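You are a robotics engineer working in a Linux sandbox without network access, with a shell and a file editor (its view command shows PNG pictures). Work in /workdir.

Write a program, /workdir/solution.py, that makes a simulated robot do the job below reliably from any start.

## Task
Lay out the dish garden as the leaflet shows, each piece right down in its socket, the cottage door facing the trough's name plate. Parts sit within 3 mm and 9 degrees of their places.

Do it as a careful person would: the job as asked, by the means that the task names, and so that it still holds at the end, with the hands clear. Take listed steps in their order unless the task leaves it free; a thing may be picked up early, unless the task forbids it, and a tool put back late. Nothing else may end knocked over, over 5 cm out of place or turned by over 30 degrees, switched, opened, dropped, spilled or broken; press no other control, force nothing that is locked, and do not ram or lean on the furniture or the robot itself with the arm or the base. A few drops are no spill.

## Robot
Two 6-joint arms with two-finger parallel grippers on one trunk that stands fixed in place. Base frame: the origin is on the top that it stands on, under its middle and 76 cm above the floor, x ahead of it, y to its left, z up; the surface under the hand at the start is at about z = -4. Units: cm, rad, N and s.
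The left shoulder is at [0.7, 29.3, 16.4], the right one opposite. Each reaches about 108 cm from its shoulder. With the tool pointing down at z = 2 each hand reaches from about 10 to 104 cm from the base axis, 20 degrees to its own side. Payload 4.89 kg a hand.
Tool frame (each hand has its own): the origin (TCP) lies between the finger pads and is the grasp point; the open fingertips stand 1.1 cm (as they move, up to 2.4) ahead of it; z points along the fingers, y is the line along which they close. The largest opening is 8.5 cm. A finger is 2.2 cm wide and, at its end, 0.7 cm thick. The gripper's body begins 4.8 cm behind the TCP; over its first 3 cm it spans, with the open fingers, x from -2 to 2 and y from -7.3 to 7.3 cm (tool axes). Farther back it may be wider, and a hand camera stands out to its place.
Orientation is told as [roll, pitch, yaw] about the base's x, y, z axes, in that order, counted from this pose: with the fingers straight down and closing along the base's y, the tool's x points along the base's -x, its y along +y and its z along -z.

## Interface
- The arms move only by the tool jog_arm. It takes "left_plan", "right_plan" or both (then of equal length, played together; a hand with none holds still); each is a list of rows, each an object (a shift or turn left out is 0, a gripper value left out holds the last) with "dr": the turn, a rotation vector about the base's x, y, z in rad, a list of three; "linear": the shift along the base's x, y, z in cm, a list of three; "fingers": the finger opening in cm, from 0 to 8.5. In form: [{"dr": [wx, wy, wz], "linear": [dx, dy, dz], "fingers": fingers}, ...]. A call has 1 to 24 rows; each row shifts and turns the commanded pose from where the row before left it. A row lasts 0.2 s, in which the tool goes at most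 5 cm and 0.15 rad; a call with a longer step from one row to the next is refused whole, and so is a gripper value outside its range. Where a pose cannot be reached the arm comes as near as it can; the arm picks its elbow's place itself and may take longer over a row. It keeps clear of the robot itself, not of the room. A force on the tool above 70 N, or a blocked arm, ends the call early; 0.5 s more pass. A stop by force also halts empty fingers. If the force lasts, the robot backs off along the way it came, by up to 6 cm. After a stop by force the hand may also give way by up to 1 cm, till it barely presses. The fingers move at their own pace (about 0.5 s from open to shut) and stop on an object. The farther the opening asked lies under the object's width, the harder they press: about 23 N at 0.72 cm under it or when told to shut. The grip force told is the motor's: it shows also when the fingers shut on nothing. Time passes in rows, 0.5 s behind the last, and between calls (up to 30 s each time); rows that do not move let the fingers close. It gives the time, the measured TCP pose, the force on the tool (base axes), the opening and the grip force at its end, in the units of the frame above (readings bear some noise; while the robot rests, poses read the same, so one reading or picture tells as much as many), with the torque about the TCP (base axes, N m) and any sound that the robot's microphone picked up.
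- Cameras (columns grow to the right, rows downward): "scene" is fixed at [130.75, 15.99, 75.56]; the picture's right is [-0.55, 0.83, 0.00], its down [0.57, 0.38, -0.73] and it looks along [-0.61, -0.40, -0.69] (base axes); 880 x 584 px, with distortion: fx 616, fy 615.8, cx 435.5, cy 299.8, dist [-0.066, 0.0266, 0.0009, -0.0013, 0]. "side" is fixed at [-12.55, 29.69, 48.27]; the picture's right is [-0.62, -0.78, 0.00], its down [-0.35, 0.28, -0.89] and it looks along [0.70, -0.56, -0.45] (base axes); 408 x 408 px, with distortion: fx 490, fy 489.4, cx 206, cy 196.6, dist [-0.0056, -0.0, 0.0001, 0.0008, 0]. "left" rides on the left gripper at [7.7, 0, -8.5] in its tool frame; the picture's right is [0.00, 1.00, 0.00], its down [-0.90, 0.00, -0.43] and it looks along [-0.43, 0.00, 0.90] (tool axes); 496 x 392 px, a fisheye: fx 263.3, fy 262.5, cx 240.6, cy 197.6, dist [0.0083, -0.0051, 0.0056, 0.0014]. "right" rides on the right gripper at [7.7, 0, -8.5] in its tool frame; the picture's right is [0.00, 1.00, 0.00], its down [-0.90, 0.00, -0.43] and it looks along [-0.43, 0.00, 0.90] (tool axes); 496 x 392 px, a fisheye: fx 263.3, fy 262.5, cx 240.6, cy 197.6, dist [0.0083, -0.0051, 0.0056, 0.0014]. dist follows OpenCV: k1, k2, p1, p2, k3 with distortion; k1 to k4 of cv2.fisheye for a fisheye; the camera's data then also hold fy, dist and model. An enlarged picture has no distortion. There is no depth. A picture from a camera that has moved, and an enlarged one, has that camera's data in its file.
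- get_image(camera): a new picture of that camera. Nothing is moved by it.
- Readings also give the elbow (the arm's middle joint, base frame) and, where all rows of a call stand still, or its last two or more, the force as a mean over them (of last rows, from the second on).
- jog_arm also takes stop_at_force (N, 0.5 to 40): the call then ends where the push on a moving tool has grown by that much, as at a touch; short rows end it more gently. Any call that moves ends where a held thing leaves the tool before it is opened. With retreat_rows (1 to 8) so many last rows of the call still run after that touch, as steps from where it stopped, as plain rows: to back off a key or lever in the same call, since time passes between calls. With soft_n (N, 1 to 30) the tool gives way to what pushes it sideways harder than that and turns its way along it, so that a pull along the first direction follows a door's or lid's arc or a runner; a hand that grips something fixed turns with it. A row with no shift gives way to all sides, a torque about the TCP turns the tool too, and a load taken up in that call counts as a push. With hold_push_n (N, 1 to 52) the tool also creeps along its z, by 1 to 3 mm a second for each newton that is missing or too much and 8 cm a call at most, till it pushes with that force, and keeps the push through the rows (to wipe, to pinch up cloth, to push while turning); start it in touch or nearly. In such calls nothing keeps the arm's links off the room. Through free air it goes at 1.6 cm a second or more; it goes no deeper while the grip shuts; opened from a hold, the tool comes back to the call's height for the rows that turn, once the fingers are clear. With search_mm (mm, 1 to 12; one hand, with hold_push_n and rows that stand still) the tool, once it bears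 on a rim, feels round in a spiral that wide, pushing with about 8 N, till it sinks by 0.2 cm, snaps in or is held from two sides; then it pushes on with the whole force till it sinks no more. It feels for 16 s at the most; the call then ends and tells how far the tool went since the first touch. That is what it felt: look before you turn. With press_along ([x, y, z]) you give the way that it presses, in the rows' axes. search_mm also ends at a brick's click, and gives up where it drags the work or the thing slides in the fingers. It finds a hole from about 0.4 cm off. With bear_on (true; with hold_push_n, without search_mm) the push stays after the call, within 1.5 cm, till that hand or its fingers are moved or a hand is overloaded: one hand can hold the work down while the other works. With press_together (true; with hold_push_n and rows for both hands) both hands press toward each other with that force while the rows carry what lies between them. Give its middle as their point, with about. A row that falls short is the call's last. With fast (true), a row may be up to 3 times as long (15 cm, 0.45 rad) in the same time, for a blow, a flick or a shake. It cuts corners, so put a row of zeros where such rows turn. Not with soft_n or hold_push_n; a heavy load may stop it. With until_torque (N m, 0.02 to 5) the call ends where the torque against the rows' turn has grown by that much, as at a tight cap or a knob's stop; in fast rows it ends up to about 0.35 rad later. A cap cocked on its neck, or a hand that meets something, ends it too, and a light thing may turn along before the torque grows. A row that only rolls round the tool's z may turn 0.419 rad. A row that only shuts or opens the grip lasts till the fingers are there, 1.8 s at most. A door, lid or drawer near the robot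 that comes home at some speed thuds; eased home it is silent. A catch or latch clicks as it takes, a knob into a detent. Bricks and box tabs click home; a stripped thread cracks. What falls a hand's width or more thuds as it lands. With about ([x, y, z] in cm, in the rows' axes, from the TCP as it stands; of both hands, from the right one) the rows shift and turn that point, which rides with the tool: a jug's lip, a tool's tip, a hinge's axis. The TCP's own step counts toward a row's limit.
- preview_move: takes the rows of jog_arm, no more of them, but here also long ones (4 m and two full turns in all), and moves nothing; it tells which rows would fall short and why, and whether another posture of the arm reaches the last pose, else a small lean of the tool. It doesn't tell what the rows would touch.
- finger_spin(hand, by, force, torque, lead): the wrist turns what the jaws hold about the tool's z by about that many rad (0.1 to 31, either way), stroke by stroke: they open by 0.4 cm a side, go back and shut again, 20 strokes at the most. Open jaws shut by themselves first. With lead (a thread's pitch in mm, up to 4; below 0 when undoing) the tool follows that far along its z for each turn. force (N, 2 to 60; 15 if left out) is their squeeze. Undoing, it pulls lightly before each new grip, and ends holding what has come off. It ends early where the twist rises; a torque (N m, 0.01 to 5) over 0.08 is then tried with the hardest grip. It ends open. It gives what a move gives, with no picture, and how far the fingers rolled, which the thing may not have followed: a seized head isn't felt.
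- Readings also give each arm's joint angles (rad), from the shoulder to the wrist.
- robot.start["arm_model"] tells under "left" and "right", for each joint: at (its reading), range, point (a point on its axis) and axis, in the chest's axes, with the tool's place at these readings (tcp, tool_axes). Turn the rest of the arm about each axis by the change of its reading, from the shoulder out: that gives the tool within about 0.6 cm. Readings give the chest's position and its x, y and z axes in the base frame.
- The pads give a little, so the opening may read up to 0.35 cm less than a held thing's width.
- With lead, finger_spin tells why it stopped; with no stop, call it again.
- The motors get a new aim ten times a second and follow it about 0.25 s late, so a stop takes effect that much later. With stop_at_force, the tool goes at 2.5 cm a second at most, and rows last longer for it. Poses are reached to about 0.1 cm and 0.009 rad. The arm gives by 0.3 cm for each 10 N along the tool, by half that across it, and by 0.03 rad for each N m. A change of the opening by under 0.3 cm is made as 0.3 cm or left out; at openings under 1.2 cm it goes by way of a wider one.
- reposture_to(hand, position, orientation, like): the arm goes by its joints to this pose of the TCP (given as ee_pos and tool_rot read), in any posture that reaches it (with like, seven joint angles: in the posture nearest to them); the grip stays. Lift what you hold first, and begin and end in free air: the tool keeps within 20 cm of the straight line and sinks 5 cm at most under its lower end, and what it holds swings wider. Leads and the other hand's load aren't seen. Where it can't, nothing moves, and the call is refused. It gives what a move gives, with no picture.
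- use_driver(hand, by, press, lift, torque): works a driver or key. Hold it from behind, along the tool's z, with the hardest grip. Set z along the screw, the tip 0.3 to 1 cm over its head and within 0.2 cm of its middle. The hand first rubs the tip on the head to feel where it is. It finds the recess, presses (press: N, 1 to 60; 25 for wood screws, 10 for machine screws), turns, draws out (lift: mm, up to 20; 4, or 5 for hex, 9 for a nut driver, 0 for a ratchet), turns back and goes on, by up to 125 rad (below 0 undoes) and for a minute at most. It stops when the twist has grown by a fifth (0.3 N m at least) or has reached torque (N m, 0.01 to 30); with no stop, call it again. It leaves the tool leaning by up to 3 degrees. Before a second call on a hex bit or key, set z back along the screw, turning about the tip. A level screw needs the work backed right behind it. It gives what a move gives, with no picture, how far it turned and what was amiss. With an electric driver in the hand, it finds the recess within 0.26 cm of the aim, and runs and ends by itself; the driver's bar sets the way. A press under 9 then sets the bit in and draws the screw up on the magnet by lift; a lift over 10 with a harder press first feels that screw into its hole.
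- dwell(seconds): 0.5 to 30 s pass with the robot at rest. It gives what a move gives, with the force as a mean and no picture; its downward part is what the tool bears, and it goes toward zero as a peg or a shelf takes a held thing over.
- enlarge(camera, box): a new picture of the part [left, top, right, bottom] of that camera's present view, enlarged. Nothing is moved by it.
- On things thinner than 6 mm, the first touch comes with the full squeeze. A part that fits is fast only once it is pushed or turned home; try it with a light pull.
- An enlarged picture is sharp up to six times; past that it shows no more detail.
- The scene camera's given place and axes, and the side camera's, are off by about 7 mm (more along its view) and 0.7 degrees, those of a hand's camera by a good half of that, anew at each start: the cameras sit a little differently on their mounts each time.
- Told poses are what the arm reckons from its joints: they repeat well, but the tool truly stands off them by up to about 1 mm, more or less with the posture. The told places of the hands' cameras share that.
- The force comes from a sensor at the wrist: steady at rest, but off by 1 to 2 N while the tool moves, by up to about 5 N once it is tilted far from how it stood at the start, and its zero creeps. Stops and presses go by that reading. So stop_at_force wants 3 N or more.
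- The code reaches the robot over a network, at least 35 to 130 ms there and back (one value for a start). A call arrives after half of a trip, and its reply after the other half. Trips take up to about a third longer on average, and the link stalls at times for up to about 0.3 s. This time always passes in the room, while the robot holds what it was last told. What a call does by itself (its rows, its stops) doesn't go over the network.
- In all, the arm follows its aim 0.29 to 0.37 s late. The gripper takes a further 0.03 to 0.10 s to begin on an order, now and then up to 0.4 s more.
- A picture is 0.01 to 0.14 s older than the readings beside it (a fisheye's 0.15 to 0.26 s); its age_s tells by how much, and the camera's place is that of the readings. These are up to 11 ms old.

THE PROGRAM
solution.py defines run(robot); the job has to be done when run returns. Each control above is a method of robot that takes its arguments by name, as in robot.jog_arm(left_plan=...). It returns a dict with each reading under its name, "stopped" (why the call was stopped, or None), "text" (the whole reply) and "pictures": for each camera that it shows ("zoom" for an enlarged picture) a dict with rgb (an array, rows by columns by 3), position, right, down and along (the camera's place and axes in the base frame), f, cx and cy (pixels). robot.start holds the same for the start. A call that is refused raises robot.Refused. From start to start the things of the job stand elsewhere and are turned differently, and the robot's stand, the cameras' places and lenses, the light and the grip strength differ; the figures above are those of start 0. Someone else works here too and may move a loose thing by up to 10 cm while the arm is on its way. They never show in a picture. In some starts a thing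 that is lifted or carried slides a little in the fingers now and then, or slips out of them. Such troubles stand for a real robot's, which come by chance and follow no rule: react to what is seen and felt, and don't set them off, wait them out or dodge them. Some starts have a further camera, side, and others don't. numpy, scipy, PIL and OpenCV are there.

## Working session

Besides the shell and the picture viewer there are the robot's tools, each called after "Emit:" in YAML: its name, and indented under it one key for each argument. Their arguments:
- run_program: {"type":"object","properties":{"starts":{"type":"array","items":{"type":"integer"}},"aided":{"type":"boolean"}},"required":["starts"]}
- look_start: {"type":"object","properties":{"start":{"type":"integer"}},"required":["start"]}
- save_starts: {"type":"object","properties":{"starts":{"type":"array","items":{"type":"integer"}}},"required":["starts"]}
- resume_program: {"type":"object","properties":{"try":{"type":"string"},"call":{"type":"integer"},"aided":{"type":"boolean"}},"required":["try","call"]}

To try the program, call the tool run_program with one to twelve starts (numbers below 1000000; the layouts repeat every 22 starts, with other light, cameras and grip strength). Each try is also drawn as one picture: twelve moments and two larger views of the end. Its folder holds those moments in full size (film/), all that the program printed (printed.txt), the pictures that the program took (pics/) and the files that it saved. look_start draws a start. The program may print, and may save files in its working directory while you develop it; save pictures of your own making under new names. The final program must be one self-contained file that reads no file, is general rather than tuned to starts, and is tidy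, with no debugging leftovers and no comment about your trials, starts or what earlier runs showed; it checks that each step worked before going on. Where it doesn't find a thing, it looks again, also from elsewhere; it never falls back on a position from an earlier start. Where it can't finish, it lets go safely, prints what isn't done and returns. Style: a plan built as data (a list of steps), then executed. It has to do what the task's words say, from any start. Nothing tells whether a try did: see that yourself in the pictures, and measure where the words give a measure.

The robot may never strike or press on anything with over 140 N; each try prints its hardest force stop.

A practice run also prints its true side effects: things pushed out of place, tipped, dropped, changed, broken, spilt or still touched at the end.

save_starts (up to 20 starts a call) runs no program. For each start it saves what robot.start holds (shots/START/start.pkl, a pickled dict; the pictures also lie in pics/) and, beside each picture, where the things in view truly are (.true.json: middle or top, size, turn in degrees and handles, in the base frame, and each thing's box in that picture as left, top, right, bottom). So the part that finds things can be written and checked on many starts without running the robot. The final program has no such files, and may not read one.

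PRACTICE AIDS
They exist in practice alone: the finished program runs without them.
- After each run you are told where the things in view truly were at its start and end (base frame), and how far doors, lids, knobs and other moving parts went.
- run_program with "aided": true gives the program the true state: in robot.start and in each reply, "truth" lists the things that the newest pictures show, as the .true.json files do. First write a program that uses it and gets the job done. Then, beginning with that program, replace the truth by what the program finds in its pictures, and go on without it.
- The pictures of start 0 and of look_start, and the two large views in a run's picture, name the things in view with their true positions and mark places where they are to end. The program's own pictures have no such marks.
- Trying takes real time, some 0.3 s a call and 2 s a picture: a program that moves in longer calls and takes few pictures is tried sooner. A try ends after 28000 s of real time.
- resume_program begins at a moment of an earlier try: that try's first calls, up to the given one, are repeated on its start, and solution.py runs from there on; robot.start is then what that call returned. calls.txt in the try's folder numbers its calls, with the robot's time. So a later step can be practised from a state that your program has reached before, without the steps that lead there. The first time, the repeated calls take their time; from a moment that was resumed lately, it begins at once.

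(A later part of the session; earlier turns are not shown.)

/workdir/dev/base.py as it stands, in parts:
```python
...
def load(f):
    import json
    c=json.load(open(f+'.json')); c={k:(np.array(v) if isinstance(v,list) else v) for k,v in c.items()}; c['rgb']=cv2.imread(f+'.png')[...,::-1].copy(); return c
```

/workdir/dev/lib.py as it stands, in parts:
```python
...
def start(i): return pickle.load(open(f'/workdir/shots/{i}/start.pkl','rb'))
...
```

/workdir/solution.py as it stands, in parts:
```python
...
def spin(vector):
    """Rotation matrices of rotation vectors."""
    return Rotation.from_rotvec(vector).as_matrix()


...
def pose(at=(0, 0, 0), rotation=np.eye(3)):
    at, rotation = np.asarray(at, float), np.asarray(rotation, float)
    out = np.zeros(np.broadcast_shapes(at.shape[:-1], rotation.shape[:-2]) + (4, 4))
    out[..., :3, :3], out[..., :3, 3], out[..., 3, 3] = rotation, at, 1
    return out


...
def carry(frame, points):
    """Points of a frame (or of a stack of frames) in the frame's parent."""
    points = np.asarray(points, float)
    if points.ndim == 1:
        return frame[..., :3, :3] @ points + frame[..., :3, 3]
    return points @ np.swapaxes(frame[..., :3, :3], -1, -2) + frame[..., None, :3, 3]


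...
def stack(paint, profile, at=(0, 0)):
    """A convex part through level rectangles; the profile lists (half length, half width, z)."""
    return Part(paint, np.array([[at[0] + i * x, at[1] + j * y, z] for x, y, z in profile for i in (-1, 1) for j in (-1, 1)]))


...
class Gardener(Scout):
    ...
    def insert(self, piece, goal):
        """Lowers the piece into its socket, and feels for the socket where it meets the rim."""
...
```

```bash
cd /workdir; ls runs | tail -15; d=$(ls -d runs/024* | head -1); ls $d $d/* | head -50; cat dev/ev.py; cat dev/tail.py | head -60; awk 'length>125{print FILENAME": "FNR": "length}' src/*.py
```

```text
021_start53
022_start55
023_start62
024_start67
024_start69
024_start70
024_start72
024_start73
024_start75
024_start76
024_start77
024_start78
024_start81
024_start84
024_start85
runs/024_start67/calls.txt
runs/024_start67/end.json
runs/024_start67/film.png
runs/024_start67/n019_study.jpg
runs/024_start67/n019_study.pkl
runs/024_start67/n020_study.jpg
runs/024_start67/n020_study.pkl
runs/024_start67/n021_study.jpg
runs/024_start67/n021_study.pkl
runs/024_start67/n023_confirm.jpg
runs/024_start67/n023_confirm.pkl
runs/024_start67/n026_sight.jpg
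runs/024_start67/n026_sight.pkl
runs/024_start67/n028_confirm.jpg
runs/024_start67/n028_confirm.pkl
runs/024_start67/n031_sight.jpg
runs/024_start67/n031_sight.pkl
runs/024_start67/n033_check.jpg
runs/024_start67/n033_check.pkl
runs/024_start67/n035_confirm.jpg
runs/024_start67/n035_confirm.pkl
runs/024_start67/n041_confirm.jpg
runs/024_start67/n041_confirm.pkl
runs/024_start67/n044_sight.jpg
runs/024_start67/n044_sight.pkl
runs/024_start67/n046_check.jpg
runs/024_start67/n046_check.pkl
runs/024_start67/n048_confirm.jpg
runs/024_start67/n048_confirm.pkl
runs/024_start67/n051_sight.jpg
runs/024_start67/n051_sight.pkl
runs/024_start67/n053_check.jpg
runs/024_start67/n053_check.pkl
runs/024_start67/n055_confirm.jpg
runs/024_start67/n055_confirm.pkl
runs/024_start67/n058_sight.jpg
runs/024_start67/n058_sight.pkl
runs/024_start67/n060_check.jpg
runs/024_start67/n060_check.pkl
runs/024_start67/n062_confirm.jpg
runs/024_start67/n062_confirm.pkl
runs/024_start67/n065_sight.jpg
runs/024_start67/n065_sight.pkl
runs/024_start67/n067_check.jpg
runs/024_start67/n067_check.pkl
runs/024_start67/n069_confirm.jpg
runs/024_start67/n069_confirm.pkl
runs/024_start67/n072_sight.jpg
runs/024_start67/n072_sight.pkl
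runs/024_start67/n074_check.jpg
import sys,json,glob,re,numpy as np
NOM={'plug echeveria':[(-10.8,-5.6,2.0)],'plug nerve plant':[(-6,-5.5,1.9)],'plug fern':[(2,-5.5,2.3)],'cottage':[(8.7,-4.5,1.9)],'cottage roof':[(8.7,-4.5,5.0)],'cottage chimney':[(7.5,-4.5,6.7)],
'straw beehive':[(-10.6,0,1.5)],'garden bridge':[(-2.8,1.2,1.3)],'wishing well':[(4.7,1.7,2.5)],'garden toadstool':[(-5.6,6.2,1.5),(11,1.4,1.5)],'picket fence':[(3.8,6.6,1.4),(10,6.6,1.4)],
'lantern post':[(-10.1,5.8,1.6)],'lantern firebox':[(-10.1,5.8,4.2)],'lantern roof':[(-10.1,5.8,5.9)]}
PER={'cottage':360,'cottage roof':360,'cottage chimney':90,'garden bridge':180,'wishing well':180,'picket fence':180}
def judge(things):
    """things: (name, centre, yaw, tilt)"""
    o=np.array(next(c for n,c,_,_ in things if n=='cottage'))[:2]-(8.7,-4.5)
    P=[(n,np.array(c),y,t,np.array(min(NOM[n],key=lambda p:np.linalg.norm(np.array(c)[:2]-o-p[:2])))) for n,c,y,t in things if n in NOM]
    G=[p for p in P if 'plug' not in p[0] and np.linalg.norm(p[1][:2]-o-p[4][:2])<1]
    A=np.array([p[4][:2] for p in G]); B=np.array([p[1][:2] for p in G]); a,b=A-A.mean(0),B-B.mean(0)
    th=np.arctan2((a[:,0]*b[:,1]-a[:,1]*b[:,0]).sum(),(a*b).sum()); R=np.array([[np.cos(th),-np.sin(th)],[np.sin(th),np.cos(th)]]); t=B.mean(0)-R@A.mean(0)
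    bad=[]; worst=np.zeros(3)
    for n,c,y,tl,p in P:
        d=np.linalg.norm(c[:2]-R@p[:2]-t); dz=abs(c[2]-p[2]); per=PER.get(n); dy=abs((y-180-np.degrees(th)+per/2)%per-per/2) if per else 0
        if d>(.42 if 'plug' in n else .25) or dz>.15 or dy>7 or (tl or 0)>5: bad.append(f'{n} d{d:.2f} dz{dz:.1f} yaw{dy:.0f} tilt{tl}')
        elif 'plug' not in n: worst=np.maximum(worst,[d,dz,max(dy,tl or 0)])
    drift=t-[79.8,-19.275]; drift-=np.round(drift/5)*5
    return f"n{len(P)} drift {drift.round(2)} {np.degrees(th):.1f}deg worst {worst.round(2)} "+('BAD '+'; '.join(bad) if bad else 'ok')
if __name__=='__main__':
    for run in sorted(glob.glob('/workdir/runs/'+sys.argv[1]+'_*')):
        T=json.load(open(run+'/end.json'))['things']; out=open(run+'/out.txt').read()
        print(run[14:],judge([(t['name'],t['centre'],t['yaw'],t['tilt']) for t in T]),'| lean',re.findall(r'(\w+ \w+) leant on something, up to (\d+)',out),'sound',len(re.findall('sound',out)),out.splitlines()[-1].split('end')[1][:30])


# ---- development logging
import time as _time, pickle as _pickle, traceback as _tb, os as _os
np.set_printoptions(precision=2, suppress=True, linewidth=200)
_S = dict(out=None, rig=None, truth={}, n=0, t0=_time.time())
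_LIMIT = 7000
_TN = {'plug echeveria': 'echeveria', 'plug nerve plant': 'nerve plant', 'plug fern': 'fern', 'cottage chimney': 'chimney', 'straw beehive': 'beehive', 'garden bridge': 'bridge', 'wishing well': 'well', 'picket fence': 'fence', 'lantern firebox': 'firebox', 'garden toadstool': 'toadstool'}


def _truth_of(piece, frame):
    c = [t for t in _S['truth'].get('things', []) if _TN.get(t['name'], t['name']) == piece.kind.name or t['name'] == 'garden toadstool' and 'toad' in piece.kind.name]
    if not c or frame is None:
        return ''
    t = min(c, key=lambda t: np.linalg.norm(t['centre'] - carry(frame, piece.kind.shape.middle)))
    return f"| TRUE err {carry(frame, [0, 0, t['size'][2] / 2]) - t['centre']} tilt {t['tilt']} yaw {t['yaw']} foot {t['foot_top_z'][0]}"


def _save(tag, views, shape, frame, extra):
    name = f"n{_S['n']:03d}_{tag}"
    ims = []
    for k, v in enumerate(views):
        im = v.rgb[..., ::-1].copy()
        for sh, fr, vv, col in [(shape, frame, v, (0, 255, 0))] + ([(*extra, (255, 0, 255))] if extra and k == 0 else []):
            if fr is not None:
                for p in visible_edges(sh, fr, vv, 0.15).pixels:
                    cv2.circle(im, tuple(np.round(p * 8).astype(int)), 7, col, -1, cv2.LINE_AA, 3)
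        ims.append(cv2.resize(im, (int(im.shape[1] * 440 / im.shape[0]), 440), interpolation=cv2.INTER_AREA))
    if ims:
        cv2.imwrite(name + '.jpg', np.hstack(ims))
    _pickle.dump(dict(frame=frame, trough=_S['rig'].space.trough, room=_S['rig'].space.room, state={k: v for k, v in _S['rig'].reading.items() if k not in ('pictures', 'text', 'truth')},
                      pieces=[(p.kind.name, p.frame, p.seated) for p in _S['g'].pieces], truth=_S['truth'],
                      views=[dict(cam=v.camera.name, mount=v.camera.mount, cast=v.camera.cast, told=v.told, slack=v.slack, focal=v.focal, centre=v.centre,
                                  png=cv2.imencode('.jpg', v.rgb, [1, 95])[1], state=_S.get(id(v.rgb))) for v in views]), open(name + '.pkl', 'wb'))


def note(*args, views=None, extra=None):
    out, piece, frame = [], None, None
    o = _S['rig'].space.trough[:3, 3]
    for a in args:
        if isinstance(a, Piece):
            piece = a
            out.append(a.kind.name)
        elif isinstance(a, Finding):
            frame = a.frame
            out.append(f"q {a.quality:.2f}" + (f" foot {frame[:3, 3] - o} tilt {tilt_of(frame) / DEG:.1f} yaw {yaw_of(frame) / DEG:.0f} {'S' if a.standing else ''}" if frame is not None else ''))
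        elif isinstance(a, Move):
            out.append(f"{a.side} {a.purpose} w{a.pinch.width:.2f} cost {a.cost:.1f} tilts {angle_between(a.take[:3, 2], -Z) / DEG:.0f}/{angle_between(a.put[:3, 2], -Z) / DEG:.0f} cam {'up' if a.put[2, 0] > 0 else 'low'} tip-foot {carry(inv(piece.frame) @ a.take, [0, 0, fingertip(a.pinch.width)])}")
        else:
            out.append(f"{a:.2f}" if isinstance(a, float) else str(a))
    _S['n'] += 1
    print(f"{_S['n']:3d} t{_S['rig'].reading['clock']:.0f} c{_S['calls']}", *out, _truth_of(piece, frame) if piece else '', *(['REG', REG] if REG else []), file=_S['out'], flush=True)
    REG.clear()
    if views:
        _save(args[0], views, piece.kind.shape, frame, extra)


class _Spy:
    def __init__(self, robot):
        self._robot = robot
src/c_space.py: 60: 128
src/c_space.py: 106: 128
src/e_shapes.py: 14: 126
src/f_sight.py: 343: 129
src/g_kit.py: 30: 128
src/g_kit.py: 51: 128
src/g_kit.py: 54: 131
src/h_bench.py: 142: 129
src/i_finding.py: 84: 131
src/j_moves.py: 66: 129
src/j_moves.py: 105: 128
src/j_moves.py: 135: 129
src/j_moves.py: 137: 126
src/j_moves.py: 186: 129
src/j_moves.py: 221: 127
src/m_scout.py: 109: 128
src/m_scout.py: 192: 137
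src/n_job.py: 61: 126
src/n_job.py: 100: 126
src/n_job.py: 101: 316
src/n_job.py: 137: 157
src/n_job.py: 275: 149
```

```bash
cd /workdir; ls shots/0 shots/0/pics; python - <<'E'
import json
d=json.load(open('shots/3/pics/000_scene.true.json'))
print(type(d)); 
print(json.dumps(d)[:3000])
E
```

```text
shots/0:
pics
start.pkl

shots/0/pics:
000_left.json
000_left.png
000_left.true.json
000_right.json
000_right.png
000_right.true.json
000_scene.json
000_scene.png
000_scene.true.json
000_side.json
000_side.png
000_side.true.json
<class 'dict'>
{"time_s": 0.0, "things": [{"name": "cottage", "centre": [43.5, -36.8, -0.7], "size": [4.6, 3.6, 4.2], "yaw": -180.0, "tilt": 0, "foot_top_z": [-2.8, 1.4], "box": [462, 196, 490, 227]}, {"name": "cottage roof", "centre": [40.5, -6.3, -2.2], "size": [5.4, 4.4, 3.3], "yaw": 180.0, "tilt": 11, "foot_top_z": [-4.3, -0.2], "box": [585, 267, 620, 297]}, {"name": "cottage chimney", "centre": [24.2, -44.4, -2.3], "size": [1.4, 1.4, 3.4], "yaw": -58.0, "tilt": 0, "foot_top_z": [-4.0, -0.6], "box": [502, 161, 509, 176]}, {"name": "plug fern", "centre": [104.4, -32.6, -1.1], "size": [3.7, 3.3, 5.9], "yaw": 112.0, "tilt": 0, "foot_top_z": [-4.0, 1.9], "box": [224, 377, 250, 410]}, {"name": "garden toadstool", "centre": [21.0, -27.4, -1.9], "size": [2.5, 2.5, 4.2], "yaw": -160.0, "tilt": 0, "foot_top_z": [-4.0, 0.3], "box": [568, 181, 579, 199]}, {"name": "picket fence", "centre": [35.5, -29.5, -0.8], "size": [4.6, 0.6, 4.0], "yaw": -180.0, "tilt": 0, "foot_top_z": [-2.8, 1.2], "box": [518, 198, 534, 220]}, {"name": "wishing well", "centre": [56.3, -34.1, -0.1], "size": [3.0, 2.6, 5.3], "yaw": -146.0, "tilt": 0, "foot_top_z": [-2.8, 2.5], "box": [435, 229, 451, 258]}, {"name": "plug nerve plant", "centre": [101.2, -4.5, -2.6], "size": [3.3, 3.3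, 4.9], "yaw": -9.0, "tilt": 87, "foot_top_z": [-4.9, -0.3], "box": [355, 487, 388, 526]}, {"name": "lantern post", "centre": [50.9, -21.3, -0.6], "size": [2.4, 2.4, 4.3], "yaw": -66.0, "tilt": 0, "foot_top_z": [-2.8, 1.5], "box": [504, 254, 516, 272]}, {"name": "picket fence", "centre": [35.5, -22.4, -0.8], "size": [4.6, 0.6, 4.0], "yaw": -180.0, "tilt": 0, "foot_top_z": [-2.8, 1.2], "box": [545, 213, 561, 235]}, {"name": "garden bridge", "centre": [24.4, -9.7, -2.1], "size": [6.2, 2.4, 3.8], "yaw": 45.0, "tilt": 10, "foot_top_z": [-4.2, 0.0], "box": [623, 219, 642, 249]}, {"name": "lantern firebox", "centre": [69.5, -11.6, -1.6], "size": [2.3, 2.3, 2.4], "yaw": 149.0, "tilt": 0, "foot_top_z": [-2.8, -0.4], "box": [477, 340, 491, 357]}, {"name": "garden toadstool", "centre": [41.9, -31.1, -0.7], "size": [2.5, 2.5, 4.2], "yaw": 23.0, "tilt": 0, "foot_top_z": [-2.8, 1.5], "box": [496, 210, 508, 228]}, {"name": "plug echeveria", "centre": [21.5, -15.2, -1.4], "size": [2.9, 2.6, 5.2], "yaw": 109.0, "tilt": 0, "foot_top_z": [-4.0, 1.2], "box": [609, 203, 626, 225]}, {"name": "lantern roof", "centre": [34.7, -42.7, -2.9], "size": [3.4, 3.4, 2.2], "yaw": 8.0, "tilt": 0, "foot_top_z": [-4.0, -1.8], "box": [474, 187, 489, 200]}, {"name": "straw beehive", "centre": [95.8, -24.4, -0.8], "size": [2.6, 2.6, 4.1], "yaw": 90.0, "tilt": 0, "foot_top_z": [-2.8, 1.3], "box": [305, 382, 322, 401]}]}
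```

```bash
cd /workdir; ls runs/024_start67 | grep -v '^n[0-9]'; ls runs/024_start67/pics | head; ls runs/024_start67/film; cat runs/024_start67/printed.txt | head -20; ls v | tail -20; ls pics | head
```

```text
calls.txt
end.json
film
film.png
out.txt
pics
printed.txt
solution.py
000_left.json
000_left.png
000_right.json
000_right.png
000_scene.json
000_scene.png
000_side.json
000_side.png
001_zoom.json
001_zoom.png
00_0s.png
01_46s.png
02_79s.png
03_129s.png
04_189s.png
05_236s.png
06_348s.png
07_431s.png
08_593s.png
09_817s.png
10_907s.png
11_997s.png
nerve plant: the fingers closed on nothing
Every piece was seen to sit in its place.
a.jpg
a.png
b.jpg
b.png
c.jpg
c.png
leaf_a.png
leaf_b.png
m0.png
m12.png
m18.png
m6.png
map.png
s0.png
s17.png
s3.png
```

View /workdir/start0/pics/000_scene.png

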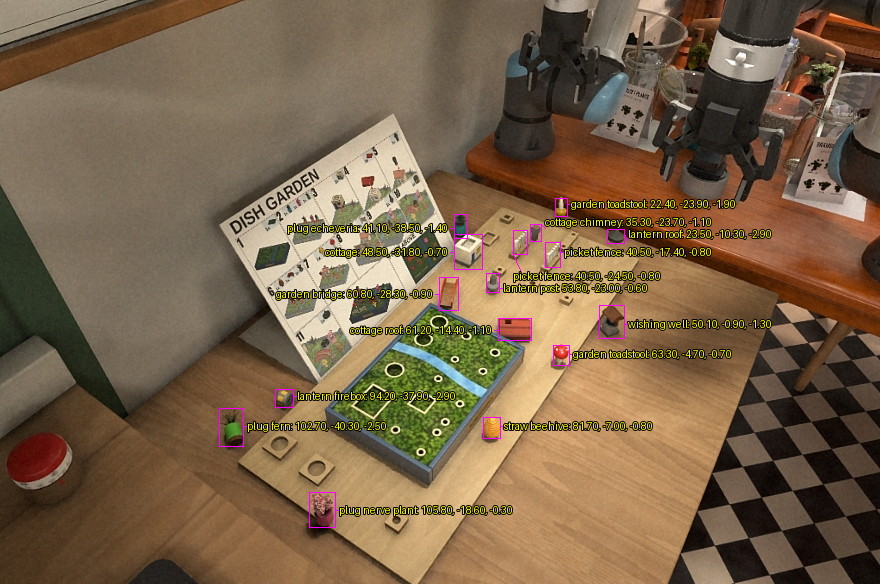

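```bash
cd /workdir; python - <<'E'
import sys,pickle,cv2,numpy as np
sys.path.insert(0,'/workdir')
import solution as S
ims=[]
for n in range(22):
    st=pickle.load(open(f'shots/{n}/start.pkl','rb'))
    p=st['pictures']['scene']
    stand={0:(0,0),2:(0,0),6:(0,0),9:(0,0),11:(0,0),14:(0,0),19:(0,0),8:(-5,0),17:(-5,0)}.get(n,(-5,-5))
    O=np.array([79.8+stand[0],-19.275+stand[1],0])
    fr=S.pose(O)@S.pose([0,-15.9,-4],S.spin(2.085*S.X))
    u,v=np.meshgrid(np.linspace(10,-35,420),np.linspace(31.5,-1,300))
    P=S.carry(fr,np.stack([u,v,0*u],-1).reshape(-1,3))
    R=np.array([p['right'],p['down'],p['along']])
    px,_=cv2.projectPoints((P-p['position'])@R.T,np.zeros(3),np.zeros(3),np.array([[p['f'],0,p['cx']],[0,p['fy'],p['cy']],[0,0,1.]]),np.array(p['dist'],float))
    px=px.reshape(300,420,2).astype(np.float32)
    ims.append(cv2.remap(p['rgb'][...,::-1].copy(),px[...,0],px[...,1],cv2.INTER_CUBIC))
ims+=[0*ims[0]]*2
cv2.imwrite('v/a.jpg',np.vstack([np.hstack(ims[k:k+4]) for k in range(0,24,4)]))
E
```

```text
(no output)
```

View /workdir/v/a.jpg

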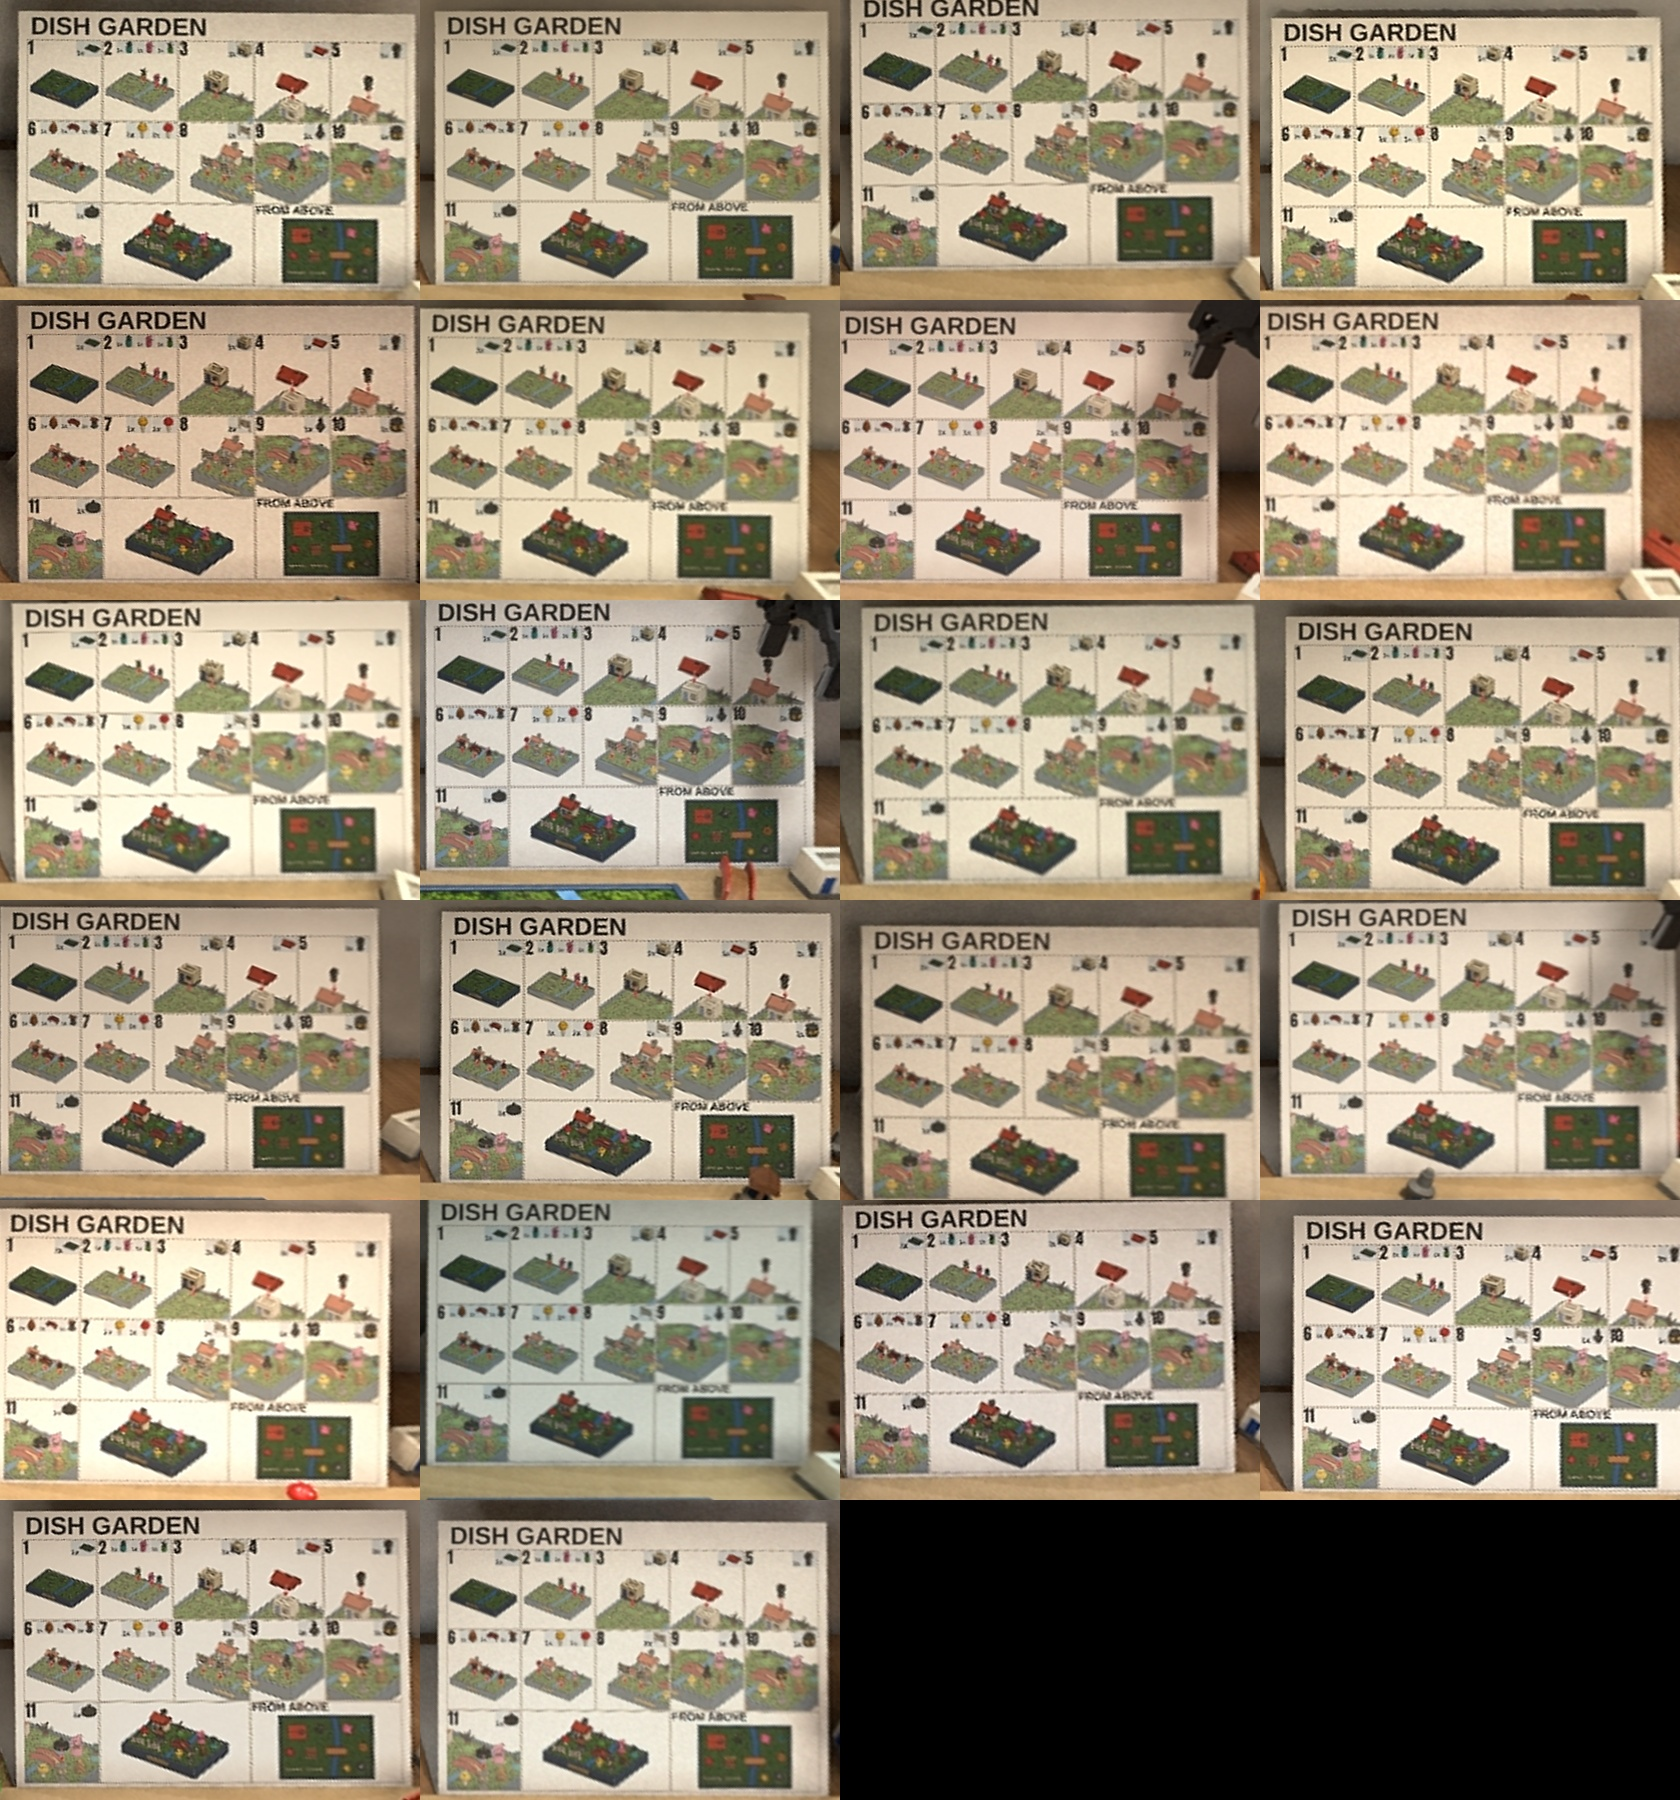

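```bash
cd /workdir; cat dev/ed.py; awk 'length>120 && !/#DBG/{print FILENAME": "FNR": "length": "$0}' src/*.py; grep -n "#DBG" src/*.py | cut -c1-170; sed -n 60,140p dev/tail.py; cat dev/show.sh
```

```text
def sub(f,a,b,n=1):
    f='/workdir/'+(f if '/' in f else 'src/'+f)
    s=open(f).read(); assert s.count(a)>=1,(f,a); assert n==0 or s.count(a)==n,(f,a,s.count(a)); open(f,'w').write(s.replace(a,b))
src/c_space.py: 60: 128:         return ball_gaps(*arm_balls(side, q, self.riding[side]), *arm_balls(mate, mate_posture, self.riding[mate])) - ARM_MARGIN
src/c_space.py: 106: 128:         paths = [[start, *(np.r_[max(q[0], pan), q[1:]] + rise * RAISING for q in start + np.outer(shares, goal - start)), goal]
src/c_space.py: 121: 122:             aim = start + (goal - start) * self.random.uniform() + self.random.normal(size=6) * [.4, .25, .35, .5, .3, .3]
src/c_space.py: 182: 122: VIEW_ATTITUDES = tool_attitudes(np.arange(-165, 180, 30) * DEG, np.array([20, 40, 55]) * DEG, np.arange(0, 360, 45) * DEG)
src/e_shapes.py: 9: 121:     return Part(paint, np.array([[at[0] + r * np.cos(a), at[1] + r * np.sin(a), z] for r, z in profile for a in angles]))
src/e_shapes.py: 14: 126:     return Part(paint, np.array([[at[0] + i * x, at[1] + j * y, z] for x, y, z in profile for i in (-1, 1) for j in (-1, 1)]))
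src/f_sight.py: 115: 123:     normals *= np.sign(np.sum(normals * (view.project(carry(frame, points + 0.01 * across))[0] - pixels), axis=1))[:, None]
src/f_sight.py: 259: 123:             shown += np.maximum(cv2.matchTemplate(self.misplaced(shape) * self.shown, np.float32(leaves), cv2.TM_CCORR), 0)
src/f_sight.py: 343: 129:     wide = max((fitted(start, wide_spreads, (0.5, 0.3, 0.2, 0.12)) for start in starts), key=lambda fit: fit[1] - 0.005 * fit[2])
src/g_kit.py: 23: 121:         stack("plaster", [(2.3, 1.8, 1.05), (2.3, 1.8, 4.2)]), stack("recess", [(1.46, 0.96, 4.1), (1.46, 0.96, 4.205)]),
src/g_kit.py: 24: 122:         cuboid("blue", (0.5, 1.6), (1.7, 1.82), (1.07, 3.23)), cuboid("amber", (-1.72, -0.31), (1.7, 1.82), (2.0, 3.23))],
src/g_kit.py: 30: 128:         stack("stone", [(0.38, 0.38, 0), (0.5, 0.5, 0.2), (0.5, 0.5, 2.0)]), stack("stone", [(0.7, 0.7, 2.0), (0.7, 0.7, 3.4)]),
src/g_kit.py: 33: 124:         peg("soil", 0.5, 1.17, 0.15), lathe("straw", [(1.3, 1.17), (1.25, 1.96), (1.09, 2.76), (0.81, 3.46), (0.37, 4.1)])],
src/g_kit.py: 51: 128:         lathe("stone", [(0.6, 2.12), (0.6, 3.6)], sides=16), lathe("stone", [(0.35, 3.6), (0.35, 4.1), (0.24, 4.3)], sides=16)],
src/g_kit.py: 54: 131:         lathe("stone", [(0.35, 1.8), (0.35, 2.2), (0.24, 2.4)], sides=16), lathe("bore", [(0.43, -0.005), (0.43, 0.1)], sides=16)],
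src/g_kit.py: 77: 122:     "fence": [Pinch(0, 0.44, 1.4, (1.5, 3.7), 2.0), Pinch(90, 4.6, 0, (0, 4.0), 5.6), Pinch(90, 4.6, 0, (3.2, 3.6), 5.6)],
src/h_bench.py: 23: 124:     for paint, grown, zs in (("ring", RING_WIDTH, (RING_Z - 0.004, RING_Z)), ("moss", 0, (RING_Z - 0.002, RING_Z + 0.002))):
src/h_bench.py: 142: 129:     frame = max((shifted(fit.frame, fit.shifts[0]) for fit in fits), key=lambda frame: edges_borne_out(RINGS, frame, view).sum())
src/i_finding.py: 61: 121:             agreed, counted = agreed + (worth * score * share).ravel()[lookup], counted + (worth * share).ravel()[lookup]
src/i_finding.py: 84: 131:             by_a_step = np.ptp(ground_under(self.space.trough, around(carry(fit.frame, self.shape.middle), self.shape.radius))) > 0
src/j_moves.py: 66: 129:             solid for other in others for drop in (0, 1.5) for solid in placed(other.kind.bulk, shifted(other.frame, -drop * Z))]
src/j_moves.py: 105: 128:         good = low_ok & high_ok & (joint_distance(below, above) < 50) & (np.minimum(wrist_reach(below), wrist_reach(above)) > 9)
src/j_moves.py: 135: 129:                         postures = np.array([first.high[k, i[k]], first.low[k, i[k]], second.high[k, j[k]], second.low[k, j[k]]])
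src/j_moves.py: 137: 126:                                     start @ same[i[k]] @ holds.tools[k], end @ same[j[k]] @ holds.tools[k], postures, purpose)
src/j_moves.py: 186: 129:             lump = Lump(np.ptp(self.kind.body.corners, axis=0).min(), np.ptp(corners[:, 2]), min(2 * spread + 0.6, WIDEST), step)
src/j_moves.py: 221: 127:         costs = self._arm_costs(side, joints, True) + joint_distance(np.nan_to_num(joints[1]), self.space.postures[side]) / 300
src/k_rig.py: 96: 122:         out = angle if name in SIDES else np.sqrt(square) * (1 + lens["dist"][0] * square + lens["dist"][1] * square ** 2)
src/m_scout.py: 21: 122:         return [piece for piece in self.pieces if piece.frame is not None and piece is not but and piece is not self.held]
src/m_scout.py: 143: 121:             while unsure := next((piece for piece in self.others() if piece.quality < SURE and not piece.studied), None):
src/m_scout.py: 192: 137:         views = self.unhidden([view for name in (self.side, "scene") for view in self.look(name, piece.middle, shape.radius + 2)], piece)
src/n_job.py: 61: 126:         gaps = {other: np.linalg.norm(spots - other.middle, axis=1).min() for other in self.others(piece) if not other.seated}
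src/n_job.py: 100: 126:         frame, agreed = fit_about(shape, piece.frame, views, self.tool[:3, :3], *(BY_LEAVES if piece.kind.leafy else IN_HAND))
src/n_job.py: 175: 122:             shown = [registered(view, RINGS, self.space.trough, [(shape, place)]) for view in self.unhidden(views, piece)]
src/n_job.py: 182: 124:         if agreed < CLEAR and (rival := Search(piece.kind, shown, spot, 1.6, self.space).tumbled()).quality > agreed + 0.03:
src/n_job.py: 243: 124:         if piece.frame is None or min(np.linalg.norm(piece.middle - carry(MIRROR[side], SHOULDER)) for side in SIDES) < FAR:
src/f_sight.py:315:    REG.append((view.camera.name[0], round(float(share), 2), (fitted - frame)[:2, 3].round(2).tolist()))  #DBG
src/f_sight.py:325:REG = []  #DBG
src/h_bench.py:129:    REG.append(("track", round(float(share), 2)))  #DBG
src/i_finding.py:197:                    note("found", piece, finding)  #DBG
src/m_scout.py:109:            note("trough", trough[:3, 3], yaw_of(trough), len(views), [c.mount[:3, 3] for c in self.rig.cameras.values()])  #DBG
src/m_scout.py:118:                note("SLID", (now - before)[:3, 3], yaw_of(now) - yaw_of(before))  #DBG
src/m_scout.py:165:        note("study", piece, finding, views=self.unhidden(views, piece))  #DBG
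src/m_scout.py:204:        note("confirm", piece, finding, good, views=views)  #DBG
src/n_job.py:48:            note("move", piece, move)  #DBG
src/n_job.py:79:        note("gripped", rig.opening(side), move.pinch.width, rig.reading[side + "_force"])  #DBG
src/n_job.py:101:        note("sight", piece, Finding(agreed, frame, False), "moved", frame[:3, 3] - piece.frame[:3, 3], apart(frame, piece.frame)[1] / DEG, views=views, 
src/n_job.py:127:            note("touch", (self.tool - aim)[:3, 3], rig.reading[side + "_force"], bool(rig.reading["stopped"]))  #DBG
src/n_job.py:137:                note("search", (self.tool - aim)[:3, 3], rig.reading[side + "_force"], rig.reading["text"].split("search")[-1][:90].replace("\n", " "))  
src/n_job.py:179:            note("check", piece, Finding(agreed, frame, False), "off", carry(frame, shape.middle) - spot, views=shown)  #DBG
src/n_job.py:184:            note("rival", piece, rival)  #DBG
src/n_job.py:218:            note("SETBACK", piece, setback)  #DBG
src/n_job.py:275:            note("inspect", piece, Finding(quality(shape, fit, shown), fit.frame, False), "off", carry(fit.frame, shape.middle) - piece.middle)  #DBG
src/n_job.py:302:            note("STEP SETBACK", action.__name__, setback)  #DBG
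        self._robot = robot

    def __getattr__(self, name):
        thing = getattr(self._robot, name)
        if name in ('start', 'Refused'):
            return thing

        def call(**k):
            _S['calls'] += 1
            if _time.time() - _S['t0'] > _LIMIT:
                raise TimeoutError('dev limit')
            r = thing(**k)
            if r.get('truth') and name == 'enlarge':
                t = r['truth']
                _S['truth'] = t if isinstance(t, dict) else dict(things=t)
            if name == 'enlarge':
                r['pictures']['zoom']['rgb'] = np.ascontiguousarray(r['pictures']['zoom']['rgb'])
                _S[id(r['pictures']['zoom']['rgb'])] = {k: v for k, v in _S['rig'].reading.items() if k.endswith(('pos', 'rot', 'opening', 'angles'))}
            odd = {k: v for k, v in r.items() if 'leant' in k or 'out of reach' in k or 'sound' in k}
            if name != 'enlarge' and (r.get('stopped') and 'stop_at_force' not in k or odd):
                print('   !', _S['calls'], r.get('stopped'), odd, file=_S['out'], flush=True)
            return r
        return call


_run, _init = run, Gardener.__init__


def _spy_init(self, robot):
    _init(self, robot)
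    _S.update(rig=self.rig, g=self)


Gardener.__init__ = _spy_init


def run(robot):
    _S.update(out=open('out.txt', 'w'), calls=0)
    try:
        _run(_Spy(robot))
    except Exception:
        print(_tb.format_exc(), file=_S['out'], flush=True)
        print('CRASH', _tb.format_exc()[-300:])
    import json
    t = robot.get_image(camera='scene').get('truth')
    if t:
        json.dump(t if isinstance(t, dict) else dict(things=t), open('end.json', 'w'), default=lambda a: a.tolist())
    note('end', 'cpu', _time.process_time(), 'real', _time.time() - _S['t0'], [p.kind.name for p in _S['g'].pieces if not p.seated])
#!/bin/bash
grep -E '^ *[0-9]+ t|^   !|Trace|Error|File' $1/out.txt | sed -e 's/stopped in row \([0-9]*\) (\(left\|right\) hand): the force on the tool changed.*/F\1/' -e 's/| TRUE err/|/' -e 's/  */ /g' -e 's/; the commanded pose.*//' | cut -c1-${2:-200}
```

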